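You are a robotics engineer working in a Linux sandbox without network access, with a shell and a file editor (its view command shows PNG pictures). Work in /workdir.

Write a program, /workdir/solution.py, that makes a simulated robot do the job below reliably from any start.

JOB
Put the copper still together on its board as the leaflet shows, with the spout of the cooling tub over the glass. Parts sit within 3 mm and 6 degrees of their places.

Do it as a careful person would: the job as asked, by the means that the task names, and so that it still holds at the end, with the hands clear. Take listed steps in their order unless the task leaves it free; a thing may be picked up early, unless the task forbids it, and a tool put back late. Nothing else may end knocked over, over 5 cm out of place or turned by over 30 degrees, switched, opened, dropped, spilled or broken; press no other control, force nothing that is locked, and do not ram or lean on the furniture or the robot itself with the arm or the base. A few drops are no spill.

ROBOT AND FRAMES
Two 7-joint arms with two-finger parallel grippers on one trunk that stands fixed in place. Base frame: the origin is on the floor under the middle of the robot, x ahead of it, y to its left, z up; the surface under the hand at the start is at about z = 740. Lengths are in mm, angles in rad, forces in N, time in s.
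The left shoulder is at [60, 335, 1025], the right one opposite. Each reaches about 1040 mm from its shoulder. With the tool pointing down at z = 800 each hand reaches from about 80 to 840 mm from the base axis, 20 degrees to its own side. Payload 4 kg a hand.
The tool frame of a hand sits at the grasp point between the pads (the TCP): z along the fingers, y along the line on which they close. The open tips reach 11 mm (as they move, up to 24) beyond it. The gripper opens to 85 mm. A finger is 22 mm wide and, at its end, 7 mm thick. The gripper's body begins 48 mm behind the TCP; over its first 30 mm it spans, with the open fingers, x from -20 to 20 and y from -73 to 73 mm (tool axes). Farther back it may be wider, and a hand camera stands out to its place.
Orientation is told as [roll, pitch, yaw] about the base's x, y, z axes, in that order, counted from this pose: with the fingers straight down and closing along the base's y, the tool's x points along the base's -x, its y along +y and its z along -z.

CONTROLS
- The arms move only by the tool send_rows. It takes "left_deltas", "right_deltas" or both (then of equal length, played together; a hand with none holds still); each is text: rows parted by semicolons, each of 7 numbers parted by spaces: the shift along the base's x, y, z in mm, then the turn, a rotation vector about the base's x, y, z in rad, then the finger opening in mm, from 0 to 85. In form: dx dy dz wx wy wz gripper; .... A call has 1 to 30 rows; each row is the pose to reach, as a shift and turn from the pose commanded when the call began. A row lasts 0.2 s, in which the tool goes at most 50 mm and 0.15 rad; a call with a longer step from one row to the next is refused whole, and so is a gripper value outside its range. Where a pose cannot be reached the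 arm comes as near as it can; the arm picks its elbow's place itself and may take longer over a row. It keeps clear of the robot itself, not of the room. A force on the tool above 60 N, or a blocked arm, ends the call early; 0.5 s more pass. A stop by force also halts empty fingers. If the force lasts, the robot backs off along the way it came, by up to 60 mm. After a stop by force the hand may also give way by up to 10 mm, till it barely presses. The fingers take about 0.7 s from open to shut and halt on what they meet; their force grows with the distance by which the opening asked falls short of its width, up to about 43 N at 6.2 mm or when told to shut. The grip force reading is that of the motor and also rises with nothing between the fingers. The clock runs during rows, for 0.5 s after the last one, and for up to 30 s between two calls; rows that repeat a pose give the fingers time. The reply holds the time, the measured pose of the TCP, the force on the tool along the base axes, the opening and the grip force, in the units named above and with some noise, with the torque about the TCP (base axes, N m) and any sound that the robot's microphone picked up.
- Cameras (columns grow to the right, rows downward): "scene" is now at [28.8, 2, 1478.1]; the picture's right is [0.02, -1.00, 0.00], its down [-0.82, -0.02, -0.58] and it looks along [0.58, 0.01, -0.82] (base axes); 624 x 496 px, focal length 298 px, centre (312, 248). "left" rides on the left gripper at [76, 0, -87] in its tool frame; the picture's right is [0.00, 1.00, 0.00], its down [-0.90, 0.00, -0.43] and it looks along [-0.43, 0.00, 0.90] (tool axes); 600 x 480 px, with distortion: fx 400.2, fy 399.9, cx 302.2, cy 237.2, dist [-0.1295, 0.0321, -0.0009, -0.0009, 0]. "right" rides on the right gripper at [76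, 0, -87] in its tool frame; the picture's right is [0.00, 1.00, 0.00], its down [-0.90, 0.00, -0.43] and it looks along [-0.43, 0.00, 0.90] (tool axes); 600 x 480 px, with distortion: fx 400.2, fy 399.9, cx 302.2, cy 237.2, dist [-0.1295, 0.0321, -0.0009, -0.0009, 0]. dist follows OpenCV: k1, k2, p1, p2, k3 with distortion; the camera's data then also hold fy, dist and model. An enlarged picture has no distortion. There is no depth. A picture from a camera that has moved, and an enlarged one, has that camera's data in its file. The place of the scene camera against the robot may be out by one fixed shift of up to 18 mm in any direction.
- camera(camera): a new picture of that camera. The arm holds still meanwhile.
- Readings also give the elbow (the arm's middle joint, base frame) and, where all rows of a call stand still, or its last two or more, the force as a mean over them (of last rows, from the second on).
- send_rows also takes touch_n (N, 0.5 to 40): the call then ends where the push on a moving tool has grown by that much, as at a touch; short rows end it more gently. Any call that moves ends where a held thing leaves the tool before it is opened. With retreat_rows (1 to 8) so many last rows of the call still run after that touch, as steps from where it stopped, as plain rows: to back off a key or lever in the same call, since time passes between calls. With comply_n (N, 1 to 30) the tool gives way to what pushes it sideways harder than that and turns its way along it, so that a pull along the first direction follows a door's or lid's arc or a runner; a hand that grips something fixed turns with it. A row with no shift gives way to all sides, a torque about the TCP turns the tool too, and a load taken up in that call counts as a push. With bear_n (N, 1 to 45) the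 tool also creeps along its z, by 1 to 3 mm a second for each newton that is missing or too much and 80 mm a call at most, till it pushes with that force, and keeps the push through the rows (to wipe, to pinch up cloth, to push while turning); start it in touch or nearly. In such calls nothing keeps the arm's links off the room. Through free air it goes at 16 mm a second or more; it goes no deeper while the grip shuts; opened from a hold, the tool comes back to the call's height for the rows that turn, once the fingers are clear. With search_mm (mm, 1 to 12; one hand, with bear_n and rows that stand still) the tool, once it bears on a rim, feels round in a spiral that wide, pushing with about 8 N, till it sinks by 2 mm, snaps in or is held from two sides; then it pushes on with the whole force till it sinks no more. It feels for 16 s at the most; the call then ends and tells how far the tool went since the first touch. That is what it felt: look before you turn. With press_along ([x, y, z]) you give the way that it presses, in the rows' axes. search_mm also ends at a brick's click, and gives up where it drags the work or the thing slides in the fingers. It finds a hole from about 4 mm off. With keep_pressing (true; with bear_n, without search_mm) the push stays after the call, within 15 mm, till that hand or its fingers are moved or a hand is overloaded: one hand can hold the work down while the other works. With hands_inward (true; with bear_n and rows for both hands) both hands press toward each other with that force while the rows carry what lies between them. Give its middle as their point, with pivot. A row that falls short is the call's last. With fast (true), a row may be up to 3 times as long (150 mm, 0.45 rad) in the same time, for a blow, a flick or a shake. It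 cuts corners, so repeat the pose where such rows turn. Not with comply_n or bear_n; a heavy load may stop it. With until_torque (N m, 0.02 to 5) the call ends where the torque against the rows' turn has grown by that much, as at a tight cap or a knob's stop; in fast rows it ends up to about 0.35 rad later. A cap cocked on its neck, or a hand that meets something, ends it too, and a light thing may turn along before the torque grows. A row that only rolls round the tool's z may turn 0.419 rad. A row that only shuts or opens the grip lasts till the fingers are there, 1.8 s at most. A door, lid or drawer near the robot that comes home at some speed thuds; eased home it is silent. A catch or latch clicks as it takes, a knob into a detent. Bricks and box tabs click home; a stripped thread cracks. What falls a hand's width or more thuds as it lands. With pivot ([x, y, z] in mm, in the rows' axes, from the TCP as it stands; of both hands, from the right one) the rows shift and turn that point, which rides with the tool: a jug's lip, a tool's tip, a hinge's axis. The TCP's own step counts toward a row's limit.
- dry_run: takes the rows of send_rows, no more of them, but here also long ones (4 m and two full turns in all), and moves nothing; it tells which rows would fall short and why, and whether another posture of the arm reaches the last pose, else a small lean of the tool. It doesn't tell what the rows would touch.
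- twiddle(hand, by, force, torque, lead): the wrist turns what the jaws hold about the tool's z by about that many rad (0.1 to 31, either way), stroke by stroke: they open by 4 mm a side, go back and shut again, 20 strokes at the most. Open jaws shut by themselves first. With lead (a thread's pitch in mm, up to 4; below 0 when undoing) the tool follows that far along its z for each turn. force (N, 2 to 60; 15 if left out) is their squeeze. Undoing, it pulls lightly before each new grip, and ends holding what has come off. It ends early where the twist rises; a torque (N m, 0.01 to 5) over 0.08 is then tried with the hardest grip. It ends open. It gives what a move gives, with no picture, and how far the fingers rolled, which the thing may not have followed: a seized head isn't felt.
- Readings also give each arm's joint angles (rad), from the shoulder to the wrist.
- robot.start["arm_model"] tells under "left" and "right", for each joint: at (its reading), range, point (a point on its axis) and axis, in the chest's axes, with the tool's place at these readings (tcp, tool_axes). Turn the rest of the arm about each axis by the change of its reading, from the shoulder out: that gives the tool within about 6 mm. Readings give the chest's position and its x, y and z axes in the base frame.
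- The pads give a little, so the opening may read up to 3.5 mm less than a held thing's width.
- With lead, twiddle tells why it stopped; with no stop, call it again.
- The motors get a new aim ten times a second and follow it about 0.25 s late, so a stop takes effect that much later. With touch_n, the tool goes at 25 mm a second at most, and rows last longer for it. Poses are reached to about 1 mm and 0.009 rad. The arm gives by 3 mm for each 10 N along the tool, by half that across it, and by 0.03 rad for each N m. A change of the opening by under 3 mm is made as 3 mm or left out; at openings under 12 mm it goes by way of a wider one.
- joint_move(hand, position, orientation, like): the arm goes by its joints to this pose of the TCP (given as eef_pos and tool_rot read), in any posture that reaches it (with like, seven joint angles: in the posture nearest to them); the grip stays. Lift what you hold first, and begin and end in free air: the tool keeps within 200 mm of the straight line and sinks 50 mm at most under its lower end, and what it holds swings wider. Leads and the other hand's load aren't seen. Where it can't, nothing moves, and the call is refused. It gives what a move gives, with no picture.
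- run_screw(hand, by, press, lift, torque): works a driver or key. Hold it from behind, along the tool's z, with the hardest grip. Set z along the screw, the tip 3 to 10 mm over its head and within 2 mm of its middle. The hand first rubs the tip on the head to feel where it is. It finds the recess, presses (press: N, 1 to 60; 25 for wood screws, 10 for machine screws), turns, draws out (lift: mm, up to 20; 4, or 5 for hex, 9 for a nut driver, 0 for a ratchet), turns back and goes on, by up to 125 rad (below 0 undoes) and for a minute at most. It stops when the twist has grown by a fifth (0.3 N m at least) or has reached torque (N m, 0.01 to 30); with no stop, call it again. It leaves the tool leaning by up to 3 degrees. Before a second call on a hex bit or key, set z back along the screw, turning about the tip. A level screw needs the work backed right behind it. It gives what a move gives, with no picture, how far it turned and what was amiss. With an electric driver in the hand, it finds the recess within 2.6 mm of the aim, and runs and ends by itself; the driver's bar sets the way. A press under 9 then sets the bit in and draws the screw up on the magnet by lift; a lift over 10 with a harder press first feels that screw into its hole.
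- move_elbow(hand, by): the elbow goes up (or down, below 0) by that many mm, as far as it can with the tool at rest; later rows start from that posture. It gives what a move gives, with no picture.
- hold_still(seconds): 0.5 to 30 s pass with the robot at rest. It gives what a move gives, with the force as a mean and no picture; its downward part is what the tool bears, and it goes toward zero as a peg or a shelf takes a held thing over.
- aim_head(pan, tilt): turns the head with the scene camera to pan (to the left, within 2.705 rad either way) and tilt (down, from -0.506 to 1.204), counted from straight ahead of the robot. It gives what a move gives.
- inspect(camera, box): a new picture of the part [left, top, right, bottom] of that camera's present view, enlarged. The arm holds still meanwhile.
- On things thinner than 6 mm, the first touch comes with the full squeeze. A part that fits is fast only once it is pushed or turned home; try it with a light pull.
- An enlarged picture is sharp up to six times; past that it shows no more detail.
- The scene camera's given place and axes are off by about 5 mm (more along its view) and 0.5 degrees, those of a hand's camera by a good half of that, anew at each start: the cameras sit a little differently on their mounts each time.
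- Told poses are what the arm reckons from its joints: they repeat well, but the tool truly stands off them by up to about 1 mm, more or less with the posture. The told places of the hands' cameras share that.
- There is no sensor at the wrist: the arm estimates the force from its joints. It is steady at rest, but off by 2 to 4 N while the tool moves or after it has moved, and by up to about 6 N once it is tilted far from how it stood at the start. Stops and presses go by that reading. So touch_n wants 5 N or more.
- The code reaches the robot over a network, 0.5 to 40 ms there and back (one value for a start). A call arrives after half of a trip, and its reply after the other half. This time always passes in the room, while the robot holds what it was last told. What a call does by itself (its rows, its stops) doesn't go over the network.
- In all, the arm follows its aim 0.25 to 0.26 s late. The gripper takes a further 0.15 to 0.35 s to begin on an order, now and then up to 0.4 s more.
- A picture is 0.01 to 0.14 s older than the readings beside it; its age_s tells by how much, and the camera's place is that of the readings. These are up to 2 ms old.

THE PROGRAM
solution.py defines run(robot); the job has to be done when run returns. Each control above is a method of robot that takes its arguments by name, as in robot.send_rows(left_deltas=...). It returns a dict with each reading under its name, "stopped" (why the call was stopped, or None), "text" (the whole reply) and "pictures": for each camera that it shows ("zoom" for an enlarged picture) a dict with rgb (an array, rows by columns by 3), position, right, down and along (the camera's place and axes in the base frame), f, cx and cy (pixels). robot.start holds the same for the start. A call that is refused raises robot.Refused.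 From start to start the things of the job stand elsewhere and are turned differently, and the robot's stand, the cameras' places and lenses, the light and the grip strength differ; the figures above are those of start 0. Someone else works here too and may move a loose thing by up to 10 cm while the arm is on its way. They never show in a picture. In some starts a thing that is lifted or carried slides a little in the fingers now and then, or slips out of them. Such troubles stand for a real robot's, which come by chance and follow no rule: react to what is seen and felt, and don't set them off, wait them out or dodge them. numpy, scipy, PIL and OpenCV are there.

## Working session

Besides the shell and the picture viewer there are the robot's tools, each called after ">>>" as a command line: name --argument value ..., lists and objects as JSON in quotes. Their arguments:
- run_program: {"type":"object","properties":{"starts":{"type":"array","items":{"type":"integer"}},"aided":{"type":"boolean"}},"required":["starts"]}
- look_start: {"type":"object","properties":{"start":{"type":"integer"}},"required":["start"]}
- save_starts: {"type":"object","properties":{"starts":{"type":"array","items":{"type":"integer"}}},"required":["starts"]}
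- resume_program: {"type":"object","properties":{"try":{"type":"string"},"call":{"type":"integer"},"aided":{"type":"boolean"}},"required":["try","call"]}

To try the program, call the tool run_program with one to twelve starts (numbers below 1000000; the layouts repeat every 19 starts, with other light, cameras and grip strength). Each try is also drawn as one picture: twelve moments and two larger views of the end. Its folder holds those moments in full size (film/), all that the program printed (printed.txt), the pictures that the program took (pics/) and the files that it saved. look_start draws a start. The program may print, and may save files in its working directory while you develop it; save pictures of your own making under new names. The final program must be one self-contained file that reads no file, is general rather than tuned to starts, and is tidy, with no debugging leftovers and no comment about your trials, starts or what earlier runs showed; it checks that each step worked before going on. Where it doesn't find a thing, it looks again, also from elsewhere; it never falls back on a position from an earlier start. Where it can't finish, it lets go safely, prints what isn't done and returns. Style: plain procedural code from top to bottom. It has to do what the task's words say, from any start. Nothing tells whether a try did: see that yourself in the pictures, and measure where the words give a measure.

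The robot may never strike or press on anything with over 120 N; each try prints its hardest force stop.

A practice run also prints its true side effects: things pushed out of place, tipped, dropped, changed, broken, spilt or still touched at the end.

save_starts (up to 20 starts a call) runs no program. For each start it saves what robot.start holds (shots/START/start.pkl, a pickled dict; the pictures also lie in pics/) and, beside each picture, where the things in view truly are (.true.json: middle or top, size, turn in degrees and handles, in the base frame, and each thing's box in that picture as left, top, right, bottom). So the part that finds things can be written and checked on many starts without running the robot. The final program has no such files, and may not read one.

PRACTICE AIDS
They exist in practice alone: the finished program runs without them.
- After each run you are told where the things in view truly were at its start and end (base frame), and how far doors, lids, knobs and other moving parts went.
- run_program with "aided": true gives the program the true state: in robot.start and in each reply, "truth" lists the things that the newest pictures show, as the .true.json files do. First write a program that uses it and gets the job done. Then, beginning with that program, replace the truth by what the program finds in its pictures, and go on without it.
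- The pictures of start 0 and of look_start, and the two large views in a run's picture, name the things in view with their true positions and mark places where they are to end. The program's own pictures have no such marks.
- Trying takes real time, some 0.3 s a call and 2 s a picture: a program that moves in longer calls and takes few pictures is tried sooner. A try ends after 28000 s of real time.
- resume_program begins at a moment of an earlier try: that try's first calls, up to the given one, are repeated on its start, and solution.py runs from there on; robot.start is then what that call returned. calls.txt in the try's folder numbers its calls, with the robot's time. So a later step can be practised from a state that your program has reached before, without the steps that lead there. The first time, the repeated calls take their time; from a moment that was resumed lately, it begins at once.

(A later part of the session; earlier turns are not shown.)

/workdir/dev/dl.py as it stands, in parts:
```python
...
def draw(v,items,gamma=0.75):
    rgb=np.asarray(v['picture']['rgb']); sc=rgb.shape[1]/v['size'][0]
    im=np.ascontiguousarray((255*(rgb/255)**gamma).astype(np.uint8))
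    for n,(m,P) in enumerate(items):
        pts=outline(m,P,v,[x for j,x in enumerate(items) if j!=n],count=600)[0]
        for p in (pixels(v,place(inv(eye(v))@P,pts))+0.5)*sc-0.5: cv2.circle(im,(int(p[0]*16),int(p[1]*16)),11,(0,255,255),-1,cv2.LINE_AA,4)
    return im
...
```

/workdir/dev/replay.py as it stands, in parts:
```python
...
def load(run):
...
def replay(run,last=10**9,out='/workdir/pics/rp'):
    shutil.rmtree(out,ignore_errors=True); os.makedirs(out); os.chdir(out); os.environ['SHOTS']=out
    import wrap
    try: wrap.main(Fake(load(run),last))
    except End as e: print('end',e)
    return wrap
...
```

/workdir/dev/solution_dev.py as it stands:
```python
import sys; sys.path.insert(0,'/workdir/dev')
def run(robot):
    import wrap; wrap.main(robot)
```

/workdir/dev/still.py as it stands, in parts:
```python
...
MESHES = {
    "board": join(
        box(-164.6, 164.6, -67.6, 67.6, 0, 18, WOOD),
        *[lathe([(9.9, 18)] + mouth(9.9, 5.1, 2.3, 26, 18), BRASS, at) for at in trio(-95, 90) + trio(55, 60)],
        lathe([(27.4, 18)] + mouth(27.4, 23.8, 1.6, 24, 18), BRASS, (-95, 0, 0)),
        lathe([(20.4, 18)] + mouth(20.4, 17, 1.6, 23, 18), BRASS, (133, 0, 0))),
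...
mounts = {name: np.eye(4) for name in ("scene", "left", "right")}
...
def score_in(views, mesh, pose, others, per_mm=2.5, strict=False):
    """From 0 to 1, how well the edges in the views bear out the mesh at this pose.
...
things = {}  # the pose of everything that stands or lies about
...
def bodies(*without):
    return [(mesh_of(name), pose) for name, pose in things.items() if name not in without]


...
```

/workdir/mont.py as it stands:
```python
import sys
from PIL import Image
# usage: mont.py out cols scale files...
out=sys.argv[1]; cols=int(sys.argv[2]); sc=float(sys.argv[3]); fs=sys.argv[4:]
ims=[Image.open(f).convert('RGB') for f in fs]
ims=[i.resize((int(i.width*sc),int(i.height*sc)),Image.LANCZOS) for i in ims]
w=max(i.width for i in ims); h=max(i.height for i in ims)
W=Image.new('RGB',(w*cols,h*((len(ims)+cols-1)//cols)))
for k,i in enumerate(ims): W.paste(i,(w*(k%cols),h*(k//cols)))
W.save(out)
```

```bash
cd /workdir && cp dev/solution_dev.py solution.py && grep -v "^  #" runs/018_start54/log.txt | cut -c1-230 | head -150
```

```text
#18 seek board scene True 0.62 ([488.7, -112.7, 740.0], [0.0, -0.0, -94.3])
#18 seek leaflet scene True 0.49 ([809.4, 263.5, 740.0], [-0.0, 0.0, -92.1])
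#18 seek bottle 1 scene True 0.41 ([877.3, -518.3, 740.0], [0.0, -0.0, 0.1])
#18 seek bottle 2 scene True 0.38 ([845.6, -631.0, 740.0], [0.0, -0.0, 0.3])
#18 seek pipe rest scene True 0.50 ([288.0, -26.4, 740.0], [0.0, -0.0, -83.6])
#18 seek thermometer rest scene True 0.64 ([310.0, -250.5, 740.0], [-0.0, 0.0, 89.7])
#18 seek tub scene True 0.67 ([626.5, -430.9, 740.0], [0.0, 0.0, -0.2])
#18 seek boiler scene True 0.57 ([579.3, 362.9, 740.0], [-0.0, -0.0, 0.3])
#18 seek coil scene True 0.61 ([661.7, -271.9, 740.0], [0.0, 0.0, -90.1])
#18 seek head scene True 0.68 ([658.0, -138.0, 740.0], [0.0, 0.0, 0.1])
#18 seek neck scene True 0.60 ([288.0, -26.4, 748.0], [-0.0, 0.0, -83.6])
#18 seek tripod 1 scene True 0.67 ([420.3, -414.6, 740.0], [-0.0, -0.0, 4.5])
#18 seek tripod 2 scene True 0.61 ([351.2, 180.6, 740.0], [0.0, -0.0, 8.3])
#18 seek burner scene True 0.67 ([377.2, 299.0, 740.0], [0.0, -0.0, -0.1])
#18 seek sieve scene True 0.66 ([522.2, 148.3, 740.0], [0.0, -0.0, 0.0])
#18 seek thermometer scene True 0.64 ([298.3, -332.3, 740.0], [-0.0, -0.0, 0.1])
#18 seek glass scene True 0.50 ([619.9, -539.9, 740.0], [-0.0, -0.0, 0.1])
#23 track board left True 0.66 ([455.1, -124.9, 740.0], [-0.0, -0.0, -94.0]) ([-0.9, -0.9, 0.0], 0.0)
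#27 track board left True 0.73 ([456.0, -126.0, 740.0], [-0.0, -0.0, -93.9]) ([0.0, -2.0, 0.0], 0.0)
#31 track board left True 0.72 ([456.8, -125.4, 740.0], [-0.0, -0.0, -94.0]) ([0.8, -1.4, 0.0], 0.0)
#35 track board left True 0.68 ([457.1, -124.7, 740.0], [-0.0, -0.0, -93.9]) ([1.1, -0.7, 0.0], 0.0)
#43 track board right True 0.57 ([461.1, -122.7, 740.0], [-0.0, -0.0, -94.2]) ([5.1, 1.3, 0.0], -0.0)
#51 track board right True 0.65 ([448.7, -124.6, 740.0], [-0.0, -0.0, -94.2]) ([-7.3, -0.6, 0.0], -0.0)
#55 track board right True 0.67 ([450.9, -119.2, 740.0], [-0.0, -0.0, -94.2]) ([-5.1, 4.8, 0.0], -0.0)
#55 track pipe rest scene True 0.55 ([257.4, -39.2, 740.0], [0.0, -0.0, -83.8]) ([-1.6, -1.2, -0.0], 0.0)
#55 track thermometer rest scene True 0.71 ([278.5, -260.8, 740.0], [-0.0, 0.0, 89.7]) ([-1.5, -0.8, 0.0], 180.0)
#55 track tub scene True 0.72 ([592.0, -440.8, 740.0], [0.0, -0.0, -0.5]) ([1.5, -3.0, -0.0], 175.0)
#55 track boiler scene True 0.63 ([546.7, 345.6, 740.0], [-0.0, -0.0, 0.5]) ([0.7, 1.6, 0.0], 27.0)
#55 track coil scene True 0.64 ([627.6, -283.4, 740.0], [0.0, 0.0, -90.1]) ([2.6, -2.4, 0.0], -94.0)
#55 track head scene True 0.70 ([624.0, -150.7, 740.0], [0.0, -0.0, 0.1]) ([2.0, -1.7, -0.0], 145.0)
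#55 track neck scene True 0.72 ([256.8, -39.3, 748.0], [0.0, 0.0, -83.7]) ([-2.2, -1.3, -0.0], 0.0)
#55 track tripod 1 scene True 0.71 ([387.1, -423.4, 740.0], [-0.0, -0.0, 4.5]) ([-1.4, -0.7, -0.0], 121.0)
#55 track tripod 2 scene True 0.73 ([319.9, 165.4, 740.0], [0.0, -0.0, 8.0]) ([-1.4, -0.8, -0.0], -120.0)
#55 track burner scene True 0.67 ([346.3, 282.6, 740.0], [0.0, -0.0, 0.0]) ([-1.7, -0.4, -0.0], 10.0)
#55 track sieve scene True 0.66 ([490.0, 133.3, 740.0], [0.0, -0.0, -0.0]) ([0.0, 0.3, 0.0], 165.0)
#55 track thermometer scene True 0.64 ([266.5, -341.4, 740.0], [-0.0, -0.0, 0.1]) ([-2.5, -0.4, 0.0], 51.0)
#55 track glass scene True 0.52 ([585.3, -549.0, 740.0], [-0.0, -0.0, 0.1]) ([2.3, -3.0, 0.0], 117.0)
mounts {'scene': ([12.0, 31.6, -9.7], [0.3, 0.1, 0.1]), 'left': ([0.0, 1.8, 0.5], [0.2, -0.1, 0.1]), 'right': ([-6.1, -3.9, -1.4], [0.1, 0.1, 0.4])} board ([456.0, -125.0, 740.0], [-0.0, -0.0, -94.2])
rss 339
#61 examine burner True 1 views [np.float64(0.74)] ([348.7, 282.1, 740.0], [-0.0, -0.0, -0.5]) ([0.7, -0.9, -0.0], 9.0) off 
#61 PLAN burner 0 left 45.5 depth 6 tipz 12.1 lean [0.17, 0.17] span/bend/roll/twist [[343.0, 594.0], [0.5, 1.1], [0.4, 0.5], [-0.2, -0.1]]  0.4s
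#65 track burner left True 0.78 ([348.5, 282.5, 740.0], [-0.0, -0.0, -0.4]) ([0.5, -0.5, 0.0], 10.0)
#69 track burner left True 0.75 ([348.1, 282.7, 740.0], [-0.0, -0.0, -0.3]) ([0.1, -0.3, 0.0], 10.0)
#76 inhand burner 0.74 change ([-0.0, 0.3, -0.3], [-0.1, 0.0, -0.0]) ([0.7, -0.5, 0.4], 10.0)
#76 PLAN burner 0 left 45.5 depth 6 tipz 11.9 lean [0.17, 0.17] span/bend/roll/twist [[346.0, 595.0], [0.6, 1.1], [0.4, 0.6], [-0.2, -0.1]]  0.1s
#80 inhand burner 0.65 change ([0.3, -0.0, 0.1], [0.0, 0.0, 0.1]) ([0.5, -0.7, -0.2], 9.0)
#82 still 0.64 change ([-0.1, 0.1, 0.0], [0.0, -0.0, 0.0]) ([0.1, -0.9, 0.0], -0.0)
#90 PUT burner
#92 examine burner True 1 views [np.float64(0.68)] ([463.4, -29.8, 758.0], [0.0, -0.0, -34.5]) ([0.4, -0.8, 0.0], 9.0) off ([-0.4, 0.3, 0.0], [0.0, -0.0, 59.7])
   mark tripod 1 True 0.65/0.13 ([0.7, -1.0, 0.0], -120.0)
#96 examine tripod 1 True 1 views [np.float64(0.73)] ([321.9, 165.1, 740.0], [0.0, 0.0, 7.9]) ([0.7, -1.0, 0.0], -120.0) off 
#96 PLAN tripod 1 0 left 8.1 depth 8 tipz 30.3 lean [0.17, 0.17] span/bend/roll/twist [[380.0, 612.0], [0.7, 1.2], [-0.1, -0.2], [0.1, 0.0]]  0.5s
#100 track tripod 1 left True 0.72 ([321.9, 165.4, 740.0], [0.0, 0.0, 8.2]) ([0.7, -0.8, 0.0], -120.0)
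#104 track tripod 1 left True 0.61 ([321.9, 165.7, 740.0], [-0.0, 0.0, 8.2]) ([0.6, -0.5, 0.0], -120.0)
#111 inhand tripod 1 0.75 change ([0.0, -0.2, -0.3], [0.7, -0.1, 1.2]) ([0.9, -0.2, 1.8], -119.0)
#111 PLAN tripod 1 0 left 8.1 depth 8 tipz 30.2 lean [0.17, 0.17] span/bend/roll/twist [[384.0, 488.0], [0.7, 0.7], [-0.1, 1.7], [0.0, -0.3]]  0.1s
#115 inhand tripod 1 0.62 change ([-0.4, 0.6, -0.4], [0.4, -0.1, 0.3]) ([1.1, -1.0, 2.0], -120.0)
#117 still 0.62 change ([0.3, 0.6, -0.0], [-0.0, 0.0, 0.1]) ([0.7, -1.3, 0.0], -0.0)
#125 PUT tripod 1
   mark tripod 1 True 0.42/0.10 ([0.9, -1.5, 0.0], -120.0)
#127 examine tripod 1 True 1 views [np.float64(0.64)] ([463.9, -31.5, 758.0], [-0.0, 0.0, 116.3]) ([0.9, -1.5, 0.0], -120.0) off ([0.5, -1.0, 0.0], [-0.0, 0.0, 120.4])
   mark tripod 2 True 0.63/0.06 ([-0.8, 3.1, 0.0], 120.0)
#134 examine tripod 2 True 1 views [np.float64(0.71)] ([387.8, -419.6, 740.0], [-0.0, 0.0, 4.1]) ([-0.8, 3.1, 0.0], 120.0) off 
#134 PLAN tripod 2 0 right 8.1 depth 8 tipz 30.3 lean [0.17, 0.17] span/bend/roll/twist [[415.0, 472.0], [0.7, 0.9], [-0.4, 0.2], [0.1, -0.0]]  0.3s
#138 track tripod 2 right True 0.58 ([388.7, -419.7, 740.0], [-0.0, 0.0, 4.2]) ([0.1, 3.0, 0.0], 120.0)
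#142 track tripod 2 right True 0.59 ([389.0, -419.1, 740.0], [-0.0, 0.0, 4.1]) ([0.4, 3.7, 0.0], 120.0)
#149 inhand tripod 2 0.73 change ([-1.4, -3.3, 0.3], [-1.4, -0.3, 0.2]) ([-0.5, 2.9, 0.4], 120.0)
#149 PLAN tripod 2 0 right 8.1 depth 8 tipz 30.6 lean [0.17, 0.17] span/bend/roll/twist [[420.0, 474.0], [0.8, 0.9], [-0.4, 0.2], [0.1, -0.0]]  0.0s
#153 inhand tripod 2 0.67 change ([0.2, -0.6, 0.1], [-0.1, 0.1, -0.1]) ([-2.5, 1.8, 1.8], 121.0)
#155 still 0.50 change ([-4.1, -3.2, 0.0], [0.0, -0.0, 0.1]) ([-2.2, 3.0, 0.0], -0.0)
#163 PUT tripod 2
   mark tripod 2 True 0.48/0.09 ([-3.2, 2.1, 0.0], 119.0)
#165 examine tripod 2 True 1 views [np.float64(0.66)] ([448.8, -176.9, 758.0], [-0.0, 0.0, 85.2]) ([-3.2, 2.1, 0.0], 119.0) off ([-0.3, -1.5, -0.0], [0.0, -0.0, 119.2])
#171 examine boiler True 1 views [np.float64(0.67)] ([546.6, 343.2, 740.0], [-0.0, -0.0, 0.3]) ([0.6, -0.8, 0.0], 27.0) off 
#171 PLAN boiler 0 left 58 depth 7 tipz 66.5 lean [0.0, 0.0] span/bend/roll/twist [[499.0, 567.0], [0.8, 1.1], [-0.5, -0.6], [-0.0, -0.0]]  0.4s
#175 track boiler left True 0.71 ([546.2, 343.5, 740.0], [-0.0, 0.0, 0.2]) ([0.2, -0.5, 0.0], 27.0)
#179 track boiler left True 0.67 ([546.1, 343.6, 740.0], [-0.0, 0.0, -0.1]) ([0.1, -0.4, 0.0], 27.0)
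#186 inhand boiler 0.67 change ([0.1, 0.1, -0.3], [-0.1, -0.0, 0.1]) ([1.1, -0.3, 0.2], 27.0)
#186 PLAN boiler 0 left 58 depth 7 tipz 66.0 lean [0.0, 0.0] span/bend/roll/twist [[504.0, 567.0], [0.9, 1.1], [-0.5, -0.6], [0.0, 0.0]]  0.0s
#190 inhand boiler 0.66 change ([-0.4, -0.7, 0.5], [0.1, -0.1, -0.1]) ([0.5, -0.1, 0.6], 27.0)
#192 still 0.56 change ([3.6, 3.1, -0.0], [0.0, -0.0, -0.1]) ([0.7, -0.8, 0.0], -0.0)
#200 PUT boiler
#202 examine boiler True 1 views [np.float64(0.65)] ([462.1, -31.3, 804.5], [-0.0, -0.0, -48.4]) ([1.1, -0.3, 0.5], 28.0) off ([1.4, -1.3, 0.0], [0.0, 0.0, 45.7])
#206 examine sieve True 1 views [np.float64(0.72)] ([490.3, 132.9, 740.0], [-0.0, 0.0, -0.4]) ([0.3, -0.1, 0.0], 165.0) off 
#206 PLAN sieve 0 left 13 depth 16.5 tipz 22.0 lean [0.0, 0.0] span/bend/roll/twist [[481.0, 582.0], [0.7, 1.2], [1.5, 1.4], [-0.0, 0.0]]  0.6s
#210 track sieve left True 0.77 ([490.5, 132.5, 740.0], [-0.0, 0.0, -0.3]) ([0.5, -0.5, 0.0], 165.0)
#214 track sieve left True 0.72 ([490.4, 132.4, 740.0], [0.0, -0.0, -0.2]) ([0.4, -0.6, 0.0], 165.0)
#221 inhand sieve 0.70 change ([0.9, 0.7, -0.4], [0.1, 0.1, -0.1]) ([1.2, -0.3, 0.6], 165.0)
#221 PLAN sieve 0 left 13 depth 16.5 tipz 21.9 lean [0.0, 0.01] span/bend/roll/twist [[485.0, 581.0], [0.7, 1.2], [1.5, 1.4], [-0.0, -0.0]]  0.1s
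#225 inhand sieve 0.63 change ([0.0, -0.0, 0.5], [-0.1, 0.1, -0.0]) ([0.3, -0.8, 0.1], 165.0)
#227 still 0.61 change ([0.2, 0.0, -0.0], [0.0, -0.0, 0.0]) ([0.7, -0.9, 0.0], -0.0)
#235 PUT sieve
#237 examine sieve True 1 views [np.float64(0.51)] ([463.0, -30.2, 874.0], [0.0, -0.0, -18.8]) ([1.0, -1.2, 1.0], 165.0) off ([0.1, -0.4, 0.0], [0.0, 0.0, 75.2])
#241 examine head True 1 views [np.float64(0.66)] ([622.8, -149.9, 740.0], [-0.0, -0.0, 0.2]) ([0.8, -0.9, -0.0], 145.0) off 
#241 PLAN head 0 right 24 depth 10 tipz 61.0 lean [0.0, 0.0] span/bend/roll/twist [[603.0, 564.0], [1.0, 1.2], [-0.8, -0.7], [-0.0, -0.0]]  0.4s
#249 track head right True 0.72 ([622.4, -146.6, 740.0], [-0.0, 0.0, 0.5]) ([0.4, 2.4, -0.0], 146.0)
#253 track head right True 0.70 ([622.4, -146.2, 740.0], [-0.0, 0.0, 0.6]) ([0.4, 2.8, 0.0], 146.0)
#260 inhand head 0.73 change ([0.2, -2.9, -0.4], [-0.4, -0.0, 0.0]) ([0.1, 2.6, 0.8], 145.0)
#260 PLAN head 0 right 24 depth 10 tipz 60.8 lean [0.0, 0.01] span/bend/roll/twist [[608.0, 562.0], [1.1, 1.2], [-0.8, -0.7], [0.0, 0.0]]  0.1s
#265 PRINT Trying again: the right hand was stopped on its way
#266 PLAN head 0 right 24 depth 10 tipz 60.8 lean [0.03, 0.01] span/bend/roll/twist [[586.0, 562.0], [1.3, 1.2], [-0.7, -0.7], [0.0, 0.0]]  0.1s
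#276 inhand head 0.72 change ([-0.1, -0.2, 0.2], [-0.2, 0.1, -0.1]) ([-0.2, 2.7, 0.2], 145.0)
#278 still 0.56 change ([-2.6, -1.8, 0.0], [-0.0, -0.0, -0.6]) ([-0.9, 1.8, 0.0], -1.0)
#287 PUT head
#289 examine head True 1 views [np.float64(0.72)] ([462.0, -29.2, 880.5], [-0.0, -0.0, 23.5]) ([-0.0, 2.8, 0.5], 134.0) off ([1.7, -0.7, 0.0], [0.0, -0.0, 118.1])
#293 examine glass True 1 views [np.float64(0.51)] ([582.7, -542.8, 740.0], [-0.0, 0.0, -0.1]) ([-0.3, 3.2, 0.0], 117.0) off 
#293 PLAN glass 0 right 39 depth 5 tipz 21.0 lean [0.0, 0.0] span/bend/roll/twist [[567.0, 402.0], [0.9, 0.6], [1.4, 1.3], [-0.0, 0.0]]  0.4s
#297 track glass right True 0.63 ([579.9, -543.8, 740.0], [-0.0, -0.0, -0.0]) ([-3.1, 2.2, 0.0], 117.0)
#301 track glass right True 0.54 ([579.9, -544.0, 740.0], [-0.0, -0.0, 0.3]) ([-3.1, 2.0, 0.0], 117.0)
#308 inhand glass 0.33 change ([-0.0, -2.8, -0.1], [1.1, 0.1, -0.1]) ([-2.5, 1.0, 0.2], 117.0)
#308 PLAN glass 0 right 39 depth 5 tipz 19.1 lean [0.01, 0.02] span/bend/roll/twist [[569.0, 398.0], [0.9, 0.5], [1.4, 1.3], [-0.0, -0.0]]  0.1s
#313 inhand glass 0.57 change ([1.0, -1.6, -0.2], [-1.6, -1.0, -0.3]) ([-3.1, -0.2, 1.0], 117.0)
#315 still 0.62 change ([0.4, -0.2, -0.0], [-0.0, -0.0, -0.4]) ([-1.2, 1.4, 0.0], -1.0)
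#323 PUT glass
#325 examine glass True 1 views [np.float64(0.64)] ([443.1, -255.5, 758.0], [-0.0, 0.0, 25.6]) ([-3.9, 0.5, 0.0], 118.0) off ([0.4, -0.0, -0.0], [0.0, -0.0, 120.7])
   mark tub False 0.04/0.03 ([0.5, 2.5, 0.0], 174.0)
   mark tub True 0.65/0.09 ([-1.9, -0.9, -0.0], -0.0)
#333 examine tub True 2 views [np.float64(0.64), np.float64(0.46)] ([588.5, -438.7, 740.0], [-0.0, 0.0, -175.4]) ([-1.9, -0.9, -0.0], -0.0) off 
#333 PLAN tub 0 right 5.2 depth 7 tipz 53.0 lean [0.05, 0.05] span/bend/roll/twist [[593.0, 510.0], [1.0, 1.0], [0.9, 1.6], [0.0, -0.0]]  0.7s
#337 track tub right True 0.70 ([589.0, -435.1, 740.0], [0.0, 0.0, -175.8]) ([-1.5, 2.8, -0.0], -1.0)
#341 track tub right True 0.63 ([588.5, -434.4, 740.0], [0.0, 0.0, -176.2]) ([-1.9, 3.4, 0.0], -1.0)
#348 inhand tub 0.72 change ([-0.2, -3.4, -0.4], [-0.7, -0.0, -1.2]) ([-1.8, 3.6, 1.1], -2.0)
#348 PLAN tub 0 right 5.2 depth 7 tipz 51.8 lean [0.05, 0.06] span/bend/roll/twist [[595.0, 518.0], [1.1, 1.0], [0.9, 1.6], [0.0, -0.0]]  0.1s
#352 inhand tub 0.68 change ([0.5, -0.3, -0.1], [-0.1, -0.0, 0.3]) ([-3.7, -0.7, 1.2], -1.0)
#354 still 0.54 change ([1.8, -1.2, -0.0], [-0.0, 0.0, 0.4]) ([-2.6, -0.3, 0.0], -1.0)
#362 PUT tub
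   mark tub False 0.16/0.05 ([-3.2, -0.4, 0.5], -3.0)
   mark tub False 0.27/0.20 ([-3.2, -0.4, 0.5], -1.0)
   mark tub False 0.36/0.20 ([-3.2, -0.4, 0.5], 1.0)
   mark tub True 0.46/0.17 ([-3.2, -0.4, 0.5], 3.0)
#377 examine tub True 4 views [np.float64(0.72), np.float64(0.46), np.float64(0.42), np.float64(0.37)] ([449.5, -178.9, 804.5], [0.0, 0.0, -90.5]) ([-3.2, -0.4, 0.5], 3.0) off ([-0.3, 0.5, -0.0], [0.0, 0.0, 4.2])
   mark coil False 0.38/0.37 ([-0.3, 2.3, -0.0], 21.0)
   mark coil False 0.33/0.29 ([-0.2, 2.4, 0.0], -172.0)
   mark coil False 0.34/0.33 ([0.8, -0.6, 0.0], 35.0)
#390 examine coil True 3 views [np.float64(0.46), np.float64(0.39), np.float64(0.36)] ([625.8, -281.6, 740.0], [0.0, 0.0, 39.0]) ([0.8, -0.6, 0.0], 35.0) off 
#390 PLAN coil 0 right 24 depth 69.4 tipz 78.0 lean [0.0, 0.0] span/bend/roll/twist [[582.0, 466.0], [1.0, 0.9], [1.4, -1.2], [0.0, -0.0]]  0.4s
#395 track coil right True 0.53 ([621.8, -280.7, 740.0], [0.0, 0.0, 38.3]) ([-3.2, 0.3, 0.0], 34.0)
#399 track coil right True 0.54 ([621.5, -280.7, 740.0], [0.0, -0.0, 38.0]) ([-3.5, 0.3, 0.0], 34.0)
#406 inhand coil 0.36 change ([0.4, -2.0, -0.5], [0.8, -0.0, -0.2]) ([-4.0, 1.1, 0.6], 34.0)
#406 PLAN coil 0 right 24 depth 69.4 tipz 77.2 lean [0.0, 0.02] span/bend/roll/twist [[582.0, 468.0], [1.0, 1.0], [1.4, -1.3], [0.0, -0.0]]  0.1s
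#411 inhand coil 0.47 change ([0.1, 0.0, -0.1], [-1.0, 0.1, 0.5]) ([0.2, 1.0, 0.9], 33.0)
#413 still 0.48 change ([-1.7, 3.6, 0.0], [-0.0, -0.0, 0.2]) ([1.1, 1.1, 0.0], -0.0)
#421 PUT coil
#431 fallen right [(np.float64(0.08), [381.0, -159.0, 797.0], 89), (np.float64(0.08), [376.0, -173.0, 812.0], 87), (np.float64(0.07), [381.0, -152.0, 796.0], 88)] 1s
#436 fallen right [(np.float64(0.07), [401.0, -230.0, 799.0], 116), (np.float64(0.06), [421.0, -239.0, 787.0], 106), (np.float64(0.05), [393.0, -228.0, 786.0], 103)] 1s
#436 examine coil False 4 views [np.float64(0.37), np.float64(0.3), np.float64(0.28), np.float64(0.3)]
#440 seek coil right False 0.10 
   mark coil False 0.35/0.28 ([-1.7, 2.0, 0.7], 11.0)
#448 fallen right [(np.float64(0.07), [382.0, -172.0, 782.0], 88), (np.float64(0.07), [383.0, -128.0, 776.0], 84), (np.float64(0.06), [382.0, -177.0, 780.0], 89)] 1s
#453 fallen right [(np.float64(0.07), [402.0, -227.0, 798.0], 119), (np.float64(0.06), [392.0, -196.0, 788.0], 107), (np.float64(0.05), [395.0, -233.0, 785.0], 100)] 1s
```

```bash
cd /workdir && cat dev/replay.py dev/dl.py dev/ed.py; sed -n 18,75p runs/018_start54/log.txt | cut -c1-250 | grep "^  #"
```

```text
"""replay.py RUN [LAST]: replays the recorded replies; overlays go to /workdir/pics/rp"""
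import sys,os,pickle,glob,shutil,cv2
def load(run):
    run=glob.glob('/workdir/runs/%s*'%run)[0]
    f=open(run+'/rec.pkl','rb'); rec=pickle.load(f)
    if isinstance(rec,tuple):
        rec=[rec]
        try:
            while True: rec.append(pickle.load(f))
        except (EOFError,pickle.UnpicklingError): pass
    return rec
def fat(o):
    o=dict(o); o['pictures']={k:dict(p,rgb=cv2.imdecode(p['rgb'],1)) for k,p in o['pictures'].items()}; return o
class End(BaseException): pass
class Fake:
    Refused=type('Refused',(Exception,),{})
    def __init__(s,rec,last=10**9): s.rec=rec; s.start=fat(rec[0][2]); s.n=0; s.last=last
    def __getattr__(s,k):
        def f(**kw):
            s.n+=1
            if s.n>=len(s.rec) or s.n>s.last or s.rec[s.n][0]!=k: raise End('at %d: %s'%(s.n,k))
            return fat(s.rec[s.n][2])
        return f
def replay(run,last=10**9,out='/workdir/pics/rp'):
    shutil.rmtree(out,ignore_errors=True); os.makedirs(out); os.chdir(out); os.environ['SHOTS']=out
    import wrap
    try: wrap.main(Fake(load(run),last))
    except End as e: print('end',e)
    return wrap
if __name__=='__main__': replay(sys.argv[1],int(sys.argv[2]) if len(sys.argv)>2 else 10**9)
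import sys,pickle,glob,json; sys.path.insert(0,'/workdir/dev')
import still as S
from still import *
from rect import mont
np.set_printoptions(precision=2,suppress=True,linewidth=200)
KIND={'still board':'board','spirit burner':'burner','iron tripod':'tripod','copper boiler':'boiler','brass sieve':'sieve','onion head':'head','tasting glass':'glass','cooling tub':'tub','copper coil':'coil','swan neck':'neck','dial thermometer':'thermometer','cider bottle':'bottle'}
def tp(t):
    k=KIND.get(t['name'],t['name']); P=frame([*t['centre'][:2],t['foot_top_z'][0]],[0,0,np.radians(t['yaw'])])
    return k,P@frame([{'tub':-13.5,'tripod':-3.6}.get(k,0),0,0])
def draw(v,items,gamma=0.75):
    rgb=np.asarray(v['picture']['rgb']); sc=rgb.shape[1]/v['size'][0]
    im=np.ascontiguousarray((255*(rgb/255)**gamma).astype(np.uint8))
    for n,(m,P) in enumerate(items):
        pts=outline(m,P,v,[x for j,x in enumerate(items) if j!=n],count=600)[0]
        for p in (pixels(v,place(inv(eye(v))@P,pts))+0.5)*sc-0.5: cv2.circle(im,(int(p[0]*16),int(p[1]*16)),11,(0,255,255),-1,cv2.LINE_AA,4)
    return im
SURV=sorted(glob.glob('/workdir/runs/011_*/views.pkl')+glob.glob('/workdir/runs/012_*/views.pkl'))
def stitch(pics,f=900.):
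    c=pics[0]; H,W=c['rgb'].shape[:2]
    lo=np.array([-min(c['cx']/c['f'],1.2),-0.68]); hi=np.array([min(c['cx']/c['f'],1.2),0.5]); size=((hi-lo)*f).astype(int); cx,cy=-lo*f
    out=np.zeros((size[1],size[0],3),np.uint8)
    for p in pics:
        s=f/p['f']; M=np.array([[s,0,cx-0.5-s*(p['cx']-0.5)],[0,s,cy-0.5-s*(p['cy']-0.5)]])
        cv2.warpAffine(np.ascontiguousarray(p['rgb']),M,tuple(map(int,size)),out,cv2.INTER_CUBIC,cv2.BORDER_TRANSPARENT)
    return dict(c,rgb=out,f=f,cx=cx,cy=cy)
import re
def sub(path, a, b, n=1):
    s=open(path).read(); assert s.count(a)>=1, (path,a[:60]); assert n==0 or s.count(a)==n,(s.count(a),a[:60]); open(path,'w').write(s.replace(a,b))
def between(path, a, b, new):
    s=open(path).read(); i=s.index(a); j=s.index(b,i) if b else len(s); open(path,'w').write(s[:i]+new+s[j:])
  #20 l 16 rows [212.6, -404.4, -182.8] -> [442.5, 295.7, 911.7] [-0.08, 0.02, 2.06] w85.3 F[0.0, 1.0, -0.0] 
  #21 l 15 rows [1.9, -507.4, 0.1] -> [444.2, -211.4, 911.3] [0.0, -0.2, 0.26] w85.3 F[-1.0, 0.0, -2.0] 
  #22 pause ([444.8, -211.2, 912.4], 85.3, [-0.6, 1.7, -0.9])
  #25 l 10 rows [16.4, 138.0, 0.1] -> [460.7, -74.1, 912.9] [-0.0, -0.2, 1.57] w85.3 F[0.0, 1.0, 0.0] 
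  #26 pause ([460.8, -74.1, 912.8], 85.3, [0.3, 1.3, 0.5])
  #29 l 11 rows [-34.6, -136.2, 2.8] -> [426.1, -210.3, 914.5] [0.0, 0.2, 2.88] w85.3 F[-0.0, 1.0, -1.0] 
  #30 pause ([425.8, -210.5, 914.9], 85.3, [-0.2, 1.8, -0.2])
  #33 l 12 rows [47.6, 211.6, -2.8] -> [473.3, 1.3, 912.4] [-0.0, -0.2, -1.83] w85.3 F[0.0, -0.0, -1.0] 
  #34 pause ([473.4, 1.3, 912.2], 85.3, [0.3, 0.1, -0.4])
  #37 l 12 rows [-83.2, 435.1, 0.0] -> [390.2, 436.4, 912.7] [0.05, -0.07, -2.46] w85.3 F[0.0, 0.0, 1.0] 
  #38 l 11 rows [-160.4, 263.4, 182.7] -> [231.0, 699.6, 1094.8] [0.0, -0.0, -2.88] w85.3 F[-0.0, 1.0, 1.0] 
  #40 r 12 rows [185.2, 204.5, -182.5] -> [414.9, -495.2, 912.1] [0.1, -0.01, -2.0] w85.3 F[0.0, -0.0, 2.0] 
  #41 r 11 rows [3.2, 300.0, 0.1] -> [418.0, -195.1, 912.6] [-0.0, -0.2, -0.52] w85.3 F[1.0, -2.0, 2.0] 
  #42 pause ([417.9, -195.4, 912.9], 85.3, [0.1, -0.9, 2.0])
  #44 dry right hand would fall short: row 5, 6, 7, 8 (row 5: joint 1 at its end (1 is at the shoulder); short by 11.0 mm and 0.052 rad; another posture of the arm reaches the last pose)
  #45 dry right hand would fall short: row 5, 6, 7, 8, 9 (row 5: joint 1 at its end (1 is at the shoulder); short by 30.0 mm and 0.122 rad; another posture of the arm reaches the last pose)
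  #46 dry right hand would fall short: row 7, 8, 9 (row 7: joint 1 at its end (1 is at the shoulder); short by 35.0 mm and 0.105 rad; another posture of the arm reaches the last pose)
  #48 r 12 rows [34.3, -18.0, -0.0] -> [453.0, -213.2, 912.6] [0.0, -0.0, -2.1] w85.3 F[-1.0, 1.0, 0.0] 
  #49 r 12 rows [34.3, -18.0, -0.0] -> [486.7, -231.3, 912.2] [0.0, -0.2, 2.62] w85.3 F[1.0, 0.0, -0.0] 
  #50 pause ([486.5, -231.3, 912.4], 85.3, [0.6, 0.4, 0.0])
  #53 r 8 rows [-31.9, 159.0, 0.1] -> [454.8, -72.6, 913.0] [0.0, -0.2, 1.57] w85.3 F[0.0, 1.0, 0.0] 
  #54 pause ([454.7, -72.6, 913.0], 85.3, [0.3, 1.0, 0.2])
  #57 r 21 rows [-225.0, -627.5, 182.4] -> [230.8, -700.2, 1095.8] [0.0, -0.0, 2.88] w85.3 F[-1.0, 2.0, -0.0] 
  #59 l 16 rows [138.0, -423.9, -210.2] -> [368.5, 275.7, 884.5] [-0.0, -0.2, 2.88] w85.3 F[-1.0, 2.0, 0.0] 
  #60 pause ([368.6, 275.8, 884.5], 85.3, [-0.8, 1.6, 0.1])
  #63 l 7 rows [-9.5, 11.7, -62.7] -> [358.7, 288.1, 822.0] [0.0, -0.17, -2.63] w63.1 F[1.0, -1.0, -0.0] 
  #64 pause ([358.9, 288.0, 821.9], 63.1, [0.5, -1.0, -0.5])
```

```bash
cd /workdir && export OMP_NUM_THREADS=1 && cat > /tmp/a.py <<'E'
import sys; sys.path.insert(0,'/workdir/dev')
import replay,glob,numpy as np
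np.set_printoptions(precision=2,suppress=True,linewidth=200)
for run in ['018_start54','018_start53','018_start52','018_start49','018_start43','018_start40']:
    rec=replay.load(run)
    s=rec[0][2]
    print(run,'chest',s['chest position'])
    for h in ('left','right'):
        J=np.array([o[h+'_joint angles'] for _,_,o in rec if h+'_joint angles' in o])
        print(' ',h,'start',J[0],s[h+'_eef_pos'],s[h+'_elbow'],'\n     min',J.min(0),'max',J.max(0))
    if run=='018_start54':
        for h in ('left','right'): print([j['range'] for j in s['arm_model'][h]['joints']] if 'joints' in s['arm_model'][h] else s['arm_model'][h])
        for n in (1,2,3,4,5,6,7,8,40,41,48,49,53,57,134,264,265,271,273): o=rec[n][2]; print(n,rec[n][0],o.get('right_eef_pos'),o.get('right_tool_rot'),o.get('right_joint angles'),o.get('right_elbow'))
E
python /tmp/a.py
```

```text
018_start54 chest [-0.1, -0.0, 1024.8]
  left start [ 0.79  0.42 -0.06  1.46  0.02  1.26  2.28] [375.8, -19.7, 1002.4] [185.1, 211.0, 1407.9] 
     min [-0.47  0.12 -0.09  0.79 -0.9   0.59 -1.83] max [1.39 1.07 1.04 2.23 0.24 1.65 2.28]
  right start [ 2.   -0.66  1.31  1.66  0.64  1.66  2.46] [412.6, -353.6, 1084.5] [174.0, -556.1, 1362.0] 
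     min [ 1.07 -1.39  1.26  0.76 -0.23  0.83 -2.38] max [3.06 0.05 2.48 2.3  1.38 1.82 2.47]
{'at': [0.79133, 0.42394, -0.06196, 1.46014, 0.02443, 1.25786, 2.28376], 'range': [[-3.05433, 3.05433], [-2.19911, 2.19911], [-3.05433, 3.05433], [0.03491, 2.53073], [-3.05433, 3.05433], [-2.04204, 2.04204], [-3.05433, 3.05433]], 'point': [[60.0, 330.0, -128.4], [63.8, 333.8, 0.0], [129.2, 276.7, 191.8], [185.2, 210.9, 383.7], [310.4, 56.9, 319.8], [376.4, -19.3, 287.2], [376.0, -19.7, 119.8]], 'axis': [[0.0, 0.0, -1.0], [0.7113, 0.7029, 0.0], [0.2891, -0.2926, 0.9115], [0.7496, 0.6614, -0.0255], [0.6237, -0.7187, -0.3074], [0.7548, 0.656, -0.0022], [-0.0014, -0.0017, -1.0]], 'slides': [False, False, False, False, False, False, False], 'tcp': [375.8, -20.0, -22.3], 'tool_axes': [[-1.0, -0.0025, 0.0014], [-0.0025, 1.0, -0.0017], [-0.0014, -0.0017, -1.0]]}
{'at': [1.99631, -0.65747, 1.30952, 1.6544, 0.63565, 1.66155, 2.45934], 'range': [[-3.05433, 3.05433], [-2.19911, 2.19911], [-3.05433, 3.05433], [0.03491, 2.53073], [-3.05433, 3.05433], [-2.04204, 2.04204], [-3.05433, 3.05433]], 'point': [[60.0, -330.0, -128.4], [64.9, -327.8, 0.0], [123.8, -442.2, 166.5], [173.3, -555.6, 336.8], [330.6, -420.6, 359.6], [412.3, -353.8, 369.3], [412.3, -353.8, 201.8]], 'axis': [[0.0, 0.0, 1.0], [-0.9108, -0.4128, 0.0], [-0.2522, 0.5566, -0.7916], [-0.5509, 0.5899, 0.5903], [-0.7717, -0.6294, -0.0912], [-0.632, 0.775, -0.001], [-0.0011, 0.0005, 1.0]], 'slides': [False, False, False, False, False, False, False], 'tcp': [412.5, -353.8, 59.8], 'tool_axes': [[-1.0, -0.0019, -0.0011], [-0.0019, 1.0, -0.0005], [0.0011, -0.0005, -1.0]]}
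1 send_rows [412.5, -353.7, 1084.4] [0.0, -0.002, 0.002] [1.997, -0.658, 1.309, 1.655, 0.635, 1.662, 2.459] [173.1, -556.1, 1362.0]
2 send_rows [412.5, -353.9, 1095.4] [0.0, -0.002, 0.002] [1.997, -0.649, 1.3, 1.625, 0.627, 1.688, 2.47] [172.0, -553.1, 1364.2]
3 aim_head [412.6, -354.0, 1095.2] [0.0, -0.002, 0.002] [1.997, -0.649, 1.302, 1.625, 0.628, 1.688, 2.47] [172.0, -553.1, 1364.2]
4 dry_run None None None None
5 send_rows [412.6, -354.0, 1095.3] [0.0, -0.002, 0.002] [1.997, -0.649, 1.3, 1.625, 0.628, 1.688, 2.47] [172.0, -553.1, 1364.2]
6 send_rows [412.3, -353.8, 1095.3] [0.0, -0.002, 0.002] [1.997, -0.649, 1.3, 1.625, 0.627, 1.688, 2.468] [172.0, -553.1, 1364.2]
7 dry_run None None None None
8 send_rows [350.1, -548.4, 1095.1] [0.0, 0.003, -1.698] [1.381, -0.428, 1.578, 1.597, 0.424, 1.545, 1.628] [40.2, -498.1, 1410.0]
40 send_rows [414.9, -495.2, 912.1] [0.096, -0.01, -1.995] [1.812, -0.572, 1.911, 2.014, 0.723, 0.949, 0.888] [126.9, -542.9, 1382.1]
41 send_rows [418.0, -195.1, 912.6] [-0.003, -0.199, -0.525] [2.674, -0.658, 1.761, 2.061, 0.963, 1.134, 1.239] [291.0, -432.0, 1361.9]
48 send_rows [453.0, -213.2, 912.6] [0.0, -0.003, -2.1] [2.695, -0.583, 2.117, 1.857, 0.579, 1.038, 0.227] [271.1, -415.0, 1378.9]
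49 send_rows [486.7, -231.3, 912.2] [0.002, -0.199, 2.615] [2.787, -0.646, 2.414, 1.607, 0.29, 1.183, -0.953] [300.0, -401.0, 1363.2]
53 send_rows [454.8, -72.6, 913.0] [0.0, -0.197, 1.571] [2.993, -0.592, 2.286, 1.763, 0.356, 0.878, -2.377] [291.0, -349.0, 1377.0]
57 send_rows [230.8, -700.2, 1095.8] [0.0, -0.002, 2.881] [1.098, -0.681, 1.471, 1.466, 0.686, 1.717, 0.202] [-48.9, -566.0, 1356.1]
134 inspect None None None None
264 send_rows [462.8, -35.2, 999.6] [-0.014, 0.002, 3.074] [3.06, -0.934, 1.597, 1.407, 0.937, 1.634, -1.41] [395.0, -345.0, 1279.8]
265 send_rows [462.8, -35.2, 1000.1] [-0.014, 0.002, 3.072] [3.06, -0.934, 1.599, 1.405, 0.937, 1.632, -1.41] [393.9, -345.1, 1280.0]
271 send_rows [419.6, -299.9, 940.4] [0.002, -0.003, -3.141] [2.318, -1.093, 1.272, 1.962, 1.016, 1.641, -1.229] [318.9, -595.9, 1223.8]
273 send_rows [462.8, -37.0, 1002.9] [-0.009, -0.004, 3.079] [3.061, -0.92, 1.616, 1.393, 0.918, 1.635, -1.386] [391.0, -344.0, 1285.0]
018_start53 chest [0.0, -0.0, 1024.9]
  left start [-0.54  0.65 -1.22  1.39  0.6   1.51  2.5 ] [515.1, 273.4, 1040.4] [268.0, 466.0, 1365.0] 
     min [-1.5   0.19 -1.23  0.64 -0.08  0.51 -1.92] max [1.03 1.1  0.36 2.07 0.9  1.66 2.54]
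  right start [-0.4   0.56 -1.09  1.45  0.5   1.42  2.45] [496.2, -221.9, 1030.5] [259.8, -425.0, 1383.0] 
     min [-1.35  0.17 -1.1   0.81 -0.27  0.5  -1.97] max [0.89 0.99 0.1  2.04 1.   1.63 2.5 ]
018_start52 chest [-0.3, -0.0, 1025.0]
  left start [ 0.21  0.36 -0.45  1.38  0.15  1.44  2.49] [445.7, 111.6, 1069.8] [202.0, 306.0, 1419.8] 
     min [-0.75  0.12 -0.45  0.75 -0.73  0.62 -1.77] max [1.4  0.92 1.14 2.15 0.49 1.76 2.5 ]
  right start [ 0.34  0.56  0.96  1.39 -0.46  1.42 -2.53] [535.6, -435.2, 1018.4] [277.8, -262.2, 1378.0] 
     min [-0.83  0.23 -0.43  0.63 -0.57  0.52 -2.58] max [1.11 1.07 0.97 2.22 0.42 1.72 1.93]
018_start49 chest [-0.1, -0.0, 1024.7]
  left start [ 0.06  0.55 -0.51  1.41  0.27  1.26  2.56] [521.1, 153.0, 981.3] [275.2, 324.0, 1386.0] 
     min [-0.85  0.12 -0.57  0.95 -0.45  0.57 -1.63] max [0.83 0.87 0.65 2.18 0.6  1.59 2.6 ]
  right start [ 0.69  0.66  1.31  1.61 -0.65  1.38 -2.44] [510.3, -364.5, 981.1] [270.2, -169.8, 1352.8] 
     min [-0.48  0.12 -0.07  0.82 -0.73  0.57 -2.55] max [1.28 0.99 1.36 2.12 0.28 1.72 1.95]
018_start43 chest [0.0, -0.0, 1024.8]
  left start [-0.2   0.43 -0.63  1.53  0.26  1.26  2.67] [492.3, 229.7, 1006.2] [227.1, 370.9, 1409.1] 
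     min [-0.96  0.13 -0.65  0.75 -0.45  0.49 -1.64] max [1.05 0.98 0.76 2.25 0.63 1.67 2.71]
  right start [-0.51  0.58 -1.    1.5   0.5   1.33  2.61] [515.3, -287.7, 996.1] [255.2, -447.9, 1379.0] 
     min [-1.31  0.16 -1.03  0.74 -0.38  0.56 -2.01] max [0.87 1.02 0.27 2.05 0.81 1.64 2.68]
018_start40 chest [0.0, -0.1, 1024.8]
  left start [ 0.31  0.37 -0.36  1.31  0.13  1.48  2.49] [449.9, 93.6, 1079.7] [205.9, 290.2, 1416.9] 
     min [-0.69  0.11 -0.4   0.9  -0.54  0.6  -1.61] max [0.96 0.9  0.73 2.29 0.5  1.52 2.49]
  right start [ 0.43  0.61  0.91  1.38 -0.48  1.38 -2.66] [563.1, -369.8, 992.9] [287.1, -232.9, 1366.0] 
     min [-0.65  0.12 -0.27  0.78 -0.87  0.5  -2.73] max [1.35 1.16 1.05 2.33 0.37 1.66 1.94]
```

```bash
cd /workdir && export OMP_NUM_THREADS=1 && ls shots | tr '\n' ' ' && cat > /tmp/a.py <<'E'
import pickle,glob,numpy as np
np.set_printoptions(precision=2,suppress=True,linewidth=200)
for f in sorted(glob.glob('/workdir/shots/*/start.pkl'),key=lambda f:int(f.split('/')[-2])):
    s=pickle.load(open(f,'rb'))
    print(f.split('/')[-2],*[np.array(s[h+'_joint angles']) for h in ('left','right')],np.round(s['left_eef_pos']),np.round(s['right_eef_pos']))
E
python /tmp/a.py
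```

```text
0 1 10 11 12 13 14 15 16 17 18 2 3 4 5 6 7 8 9 0 [ 0.08  0.59 -0.62  1.26  0.33  1.4   2.48] [ 0.39  0.61  0.9   1.33 -0.47  1.42 -2.65] [ 529.  122. 1016.] [ 566. -383. 1007.]
1 [-0.21  0.46 -0.69  1.51  0.3   1.28  2.63] [-0.38  0.6  -0.94  1.49  0.5   1.3   2.53] [ 497.  220. 1007.] [ 521. -245.  985.]
2 [ 0.27  0.39 -0.41  1.39  0.15  1.4   2.47] [-0.71  0.55 -1.2   1.54  0.52  1.41  2.62] [ 450.   95. 1053.] [ 483. -317. 1030.]
3 [-0.11  0.44 -0.59  1.41  0.24  1.36  2.66] [-0.24  0.5  -0.85  1.35  0.37  1.46  2.55] [ 502.  206. 1036.] [ 504. -203. 1055.]
4 [ 0.15  0.3  -0.43  1.45  0.13  1.42  2.55] [-0.65  0.72 -1.19  1.48  0.67  1.39  2.58] [ 438.  139. 1071.] [ 532. -331.  982.]
5 [-0.22  0.44 -0.65  1.56  0.28  1.24  2.66] [-0.43  0.58 -1.08  1.52  0.52  1.35  2.44] [491. 232. 996.] [ 494. -228. 1005.]
6 [ 0.24  0.4  -0.45  1.44  0.17  1.34  2.45] [ 0.49  0.69  1.2   1.41 -0.64  1.47 -2.45] [ 449.   98. 1033.] [ 550. -404.  999.]
7 [ 0.4   0.48 -0.34  1.4   0.16  1.28  2.39] [ 0.54  0.46  1.19  1.4  -0.43  1.56 -2.52] [ 457.   50. 1000.] [ 492. -414. 1084.]
8 [ 0.45  0.36 -0.45  1.5   0.16  1.32  2.23] [ 0.57  0.43  1.11  1.57 -0.39  1.38 -2.56] [ 375.   27. 1033.] [ 480. -404. 1033.]
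9 [ 0.41  0.32 -0.45  1.53  0.14  1.32  2.27] [ 0.53  0.42  0.98  1.5  -0.35  1.41 -2.67] [ 373.   46. 1040.] [ 496. -384. 1045.]
10 [-0.12  0.3  -0.4   1.41  0.12  1.46  2.86] [ 0.17  0.62 -0.54  1.22  0.31  1.38  2.46] [ 478.  258. 1085.] [ 535.  -94. 1000.]
11 [ 0.    0.58 -0.71  1.26  0.37  1.43  2.46] [-0.46  0.53 -1.06  1.52  0.46  1.36  2.51] [ 526.  136. 1029.] [ 487. -242. 1021.]
12 [-0.08  0.51 -0.63  1.46  0.31  1.27  2.57] [-0.64  0.64 -1.39  1.53  0.63  1.49  2.38] [511. 184. 992.] [ 476. -265. 1034.]
13 [-0.16  0.25 -0.69  1.56  0.16  1.39  2.61] [-0.2   0.54 -0.82  1.41  0.39  1.37  2.5 ] [ 419.  189. 1069.] [ 509. -190. 1018.]
14 [ 0.33  0.42 -0.38  1.34  0.15  1.41  2.44] [ 0.49  0.39  0.95  1.51 -0.32  1.4  -2.67] [ 454.   74. 1052.] [ 488. -395. 1048.]
15 [-0.23  0.49 -0.73  1.56  0.34  1.22  2.59] [-0.56  0.58 -1.25  1.5   0.55  1.46  2.44] [496. 221. 984.] [ 482. -251. 1039.]
16 [ 0.79  0.47 -0.12  1.45  0.06  1.23  2.23] [ 0.05  0.41  0.73  1.49 -0.28  1.35 -2.44] [374. -39. 985.] [ 469. -521. 1028.]
17 [-0.33  0.23 -0.5   1.55  0.11  1.39  2.97] [ 0.11  0.4  -0.61  1.44  0.23  1.37  2.42] [ 449.  306. 1070.] [ 447. -109. 1044.]
18 [ 0.21  0.35 -0.44  1.36  0.15  1.47  2.5 ] [-0.9   0.56 -1.54  1.52  0.56  1.6   2.52] [ 446.  115. 1081.] [ 439. -321. 1089.]
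```

```bash
cd /workdir && export OMP_NUM_THREADS=1 && cat > dev/t20.py <<'E'
import sys; sys.path.insert(0,'/workdir/dev')
import replay,pickle,numpy as np
import still as S
from dl import *
run=sys.argv[1]
f0=S.fit; keep={}
def fit(mesh,pose,views,*a,**k):
    o=f0(mesh,pose,views,*a,**k)
    if k.get('cameras') and 'left' in k['cameras']:
        keep['v']=views
        print('fit',[round(S.score_in([v],mesh,o,S.bodies('board')),2) for v in views],{h:(S.mounts[h][:3,3].round(1).tolist(),Rotation.from_matrix(S.mounts[h][:3,:3]).as_euler('xyz',degrees=True).round(2).tolist()) for h in S.SIDES},o[:2,3])
    return o
S.fit=fit
replay.replay(run,int(sys.argv[2]))
ims=[draw(v,[(S.MESHES['board'],S.things['board'])]) for v in keep['v']]
for k,im in enumerate(ims): cv2.imwrite('/workdir/pics/rp/cal%d.png'%k,im[...,::-1])
E
python dev/t20.py 018_start54 57; python mont.py pics/m.png 3 0.9 pics/rp/cal[1-6].png;  python - <<'E'
import sys; sys.path.insert(0,'/workdir/dev')
import replay,numpy as np
for run in ['018_start53','018_start52','018_start49','018_start43']:
    rec=replay.load(run)
    for h,s in (('left',1),('right',-1)):
        J=np.array([o[h+'_joint angles'] for _,_,o in rec if h+'_joint angles' in o and abs(o[h+'_eef_pos'][1]-700*s)<3])
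        print(run,h,J.min(0),J.max(0))
E
```

```text
fit [np.float64(0.65), np.float64(0.6), np.float64(0.64), np.float64(0.58), np.float64(0.52), np.float64(0.55), np.float64(0.58)] {'left': ([0.1, 1.3, 0.6], [0.07, -0.1, 0.04]), 'right': ([-2.9, -2.3, -1.1], [0.26, -0.23, 0.04])} [ 455.69 -124.58]
fit [np.float64(0.65), np.float64(0.7), np.float64(0.66), np.float64(0.64), np.float64(0.56), np.float64(0.61), np.float64(0.66)] {'left': ([0.2, 1.7, 0.6], [0.22, -0.14, 0.11]), 'right': ([-4.7, -3.7, -2.0], [0.19, -0.0, 0.14])} [ 455.86 -124.86]
fit [np.float64(0.65), np.float64(0.73), np.float64(0.67), np.float64(0.67), np.float64(0.47), np.float64(0.49), np.float64(0.62)] {'left': ([0.0, 1.8, 0.5], [0.24, -0.1, 0.11]), 'right': ([-6.1, -3.9, -1.4], [0.08, 0.11, 0.38])} [ 456.05 -125.01]
end at 58: dry_run
018_start53 left [-1.503  0.227 -0.483  1.431 -0.082  1.471  0.763] [-0.867  0.26   0.365  1.454  0.122  1.478  0.972]
018_start53 right [-1.351  0.222 -0.272  1.436 -0.012  1.47   0.817] [-1.114  0.239  0.04   1.447  0.065  1.473  0.897]
018_start52 left [-0.754  0.236  0.513  1.454 -0.309  1.482  1.005] [-0.351  0.346  1.14   1.466 -0.115  1.534  1.222]
018_start52 right [-0.829  0.232  0.41   1.45  -0.164  1.478  0.976] [-0.593  0.253  0.728  1.466 -0.089  1.489  1.061]
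018_start49 left [-0.848  0.23   0.391  1.45  -0.15   1.482  0.983] [-0.649  0.248  0.654  1.461 -0.091  1.487  1.042]
018_start49 right [-0.476  0.281  0.909  1.463 -0.258  1.501  1.126] [-0.426  0.304  0.998  1.468 -0.223  1.517  1.162]
018_start43 left [-0.96   0.225  0.244  1.447 -0.182  1.477  0.941] [-0.583  0.262  0.757  1.457 -0.054  1.497  1.08 ]
018_start43 right [-1.311  0.22  -0.22   1.431 -0.035  1.468  0.827] [-1.035  0.239  0.141  1.45   0.052  1.48   0.922]
```

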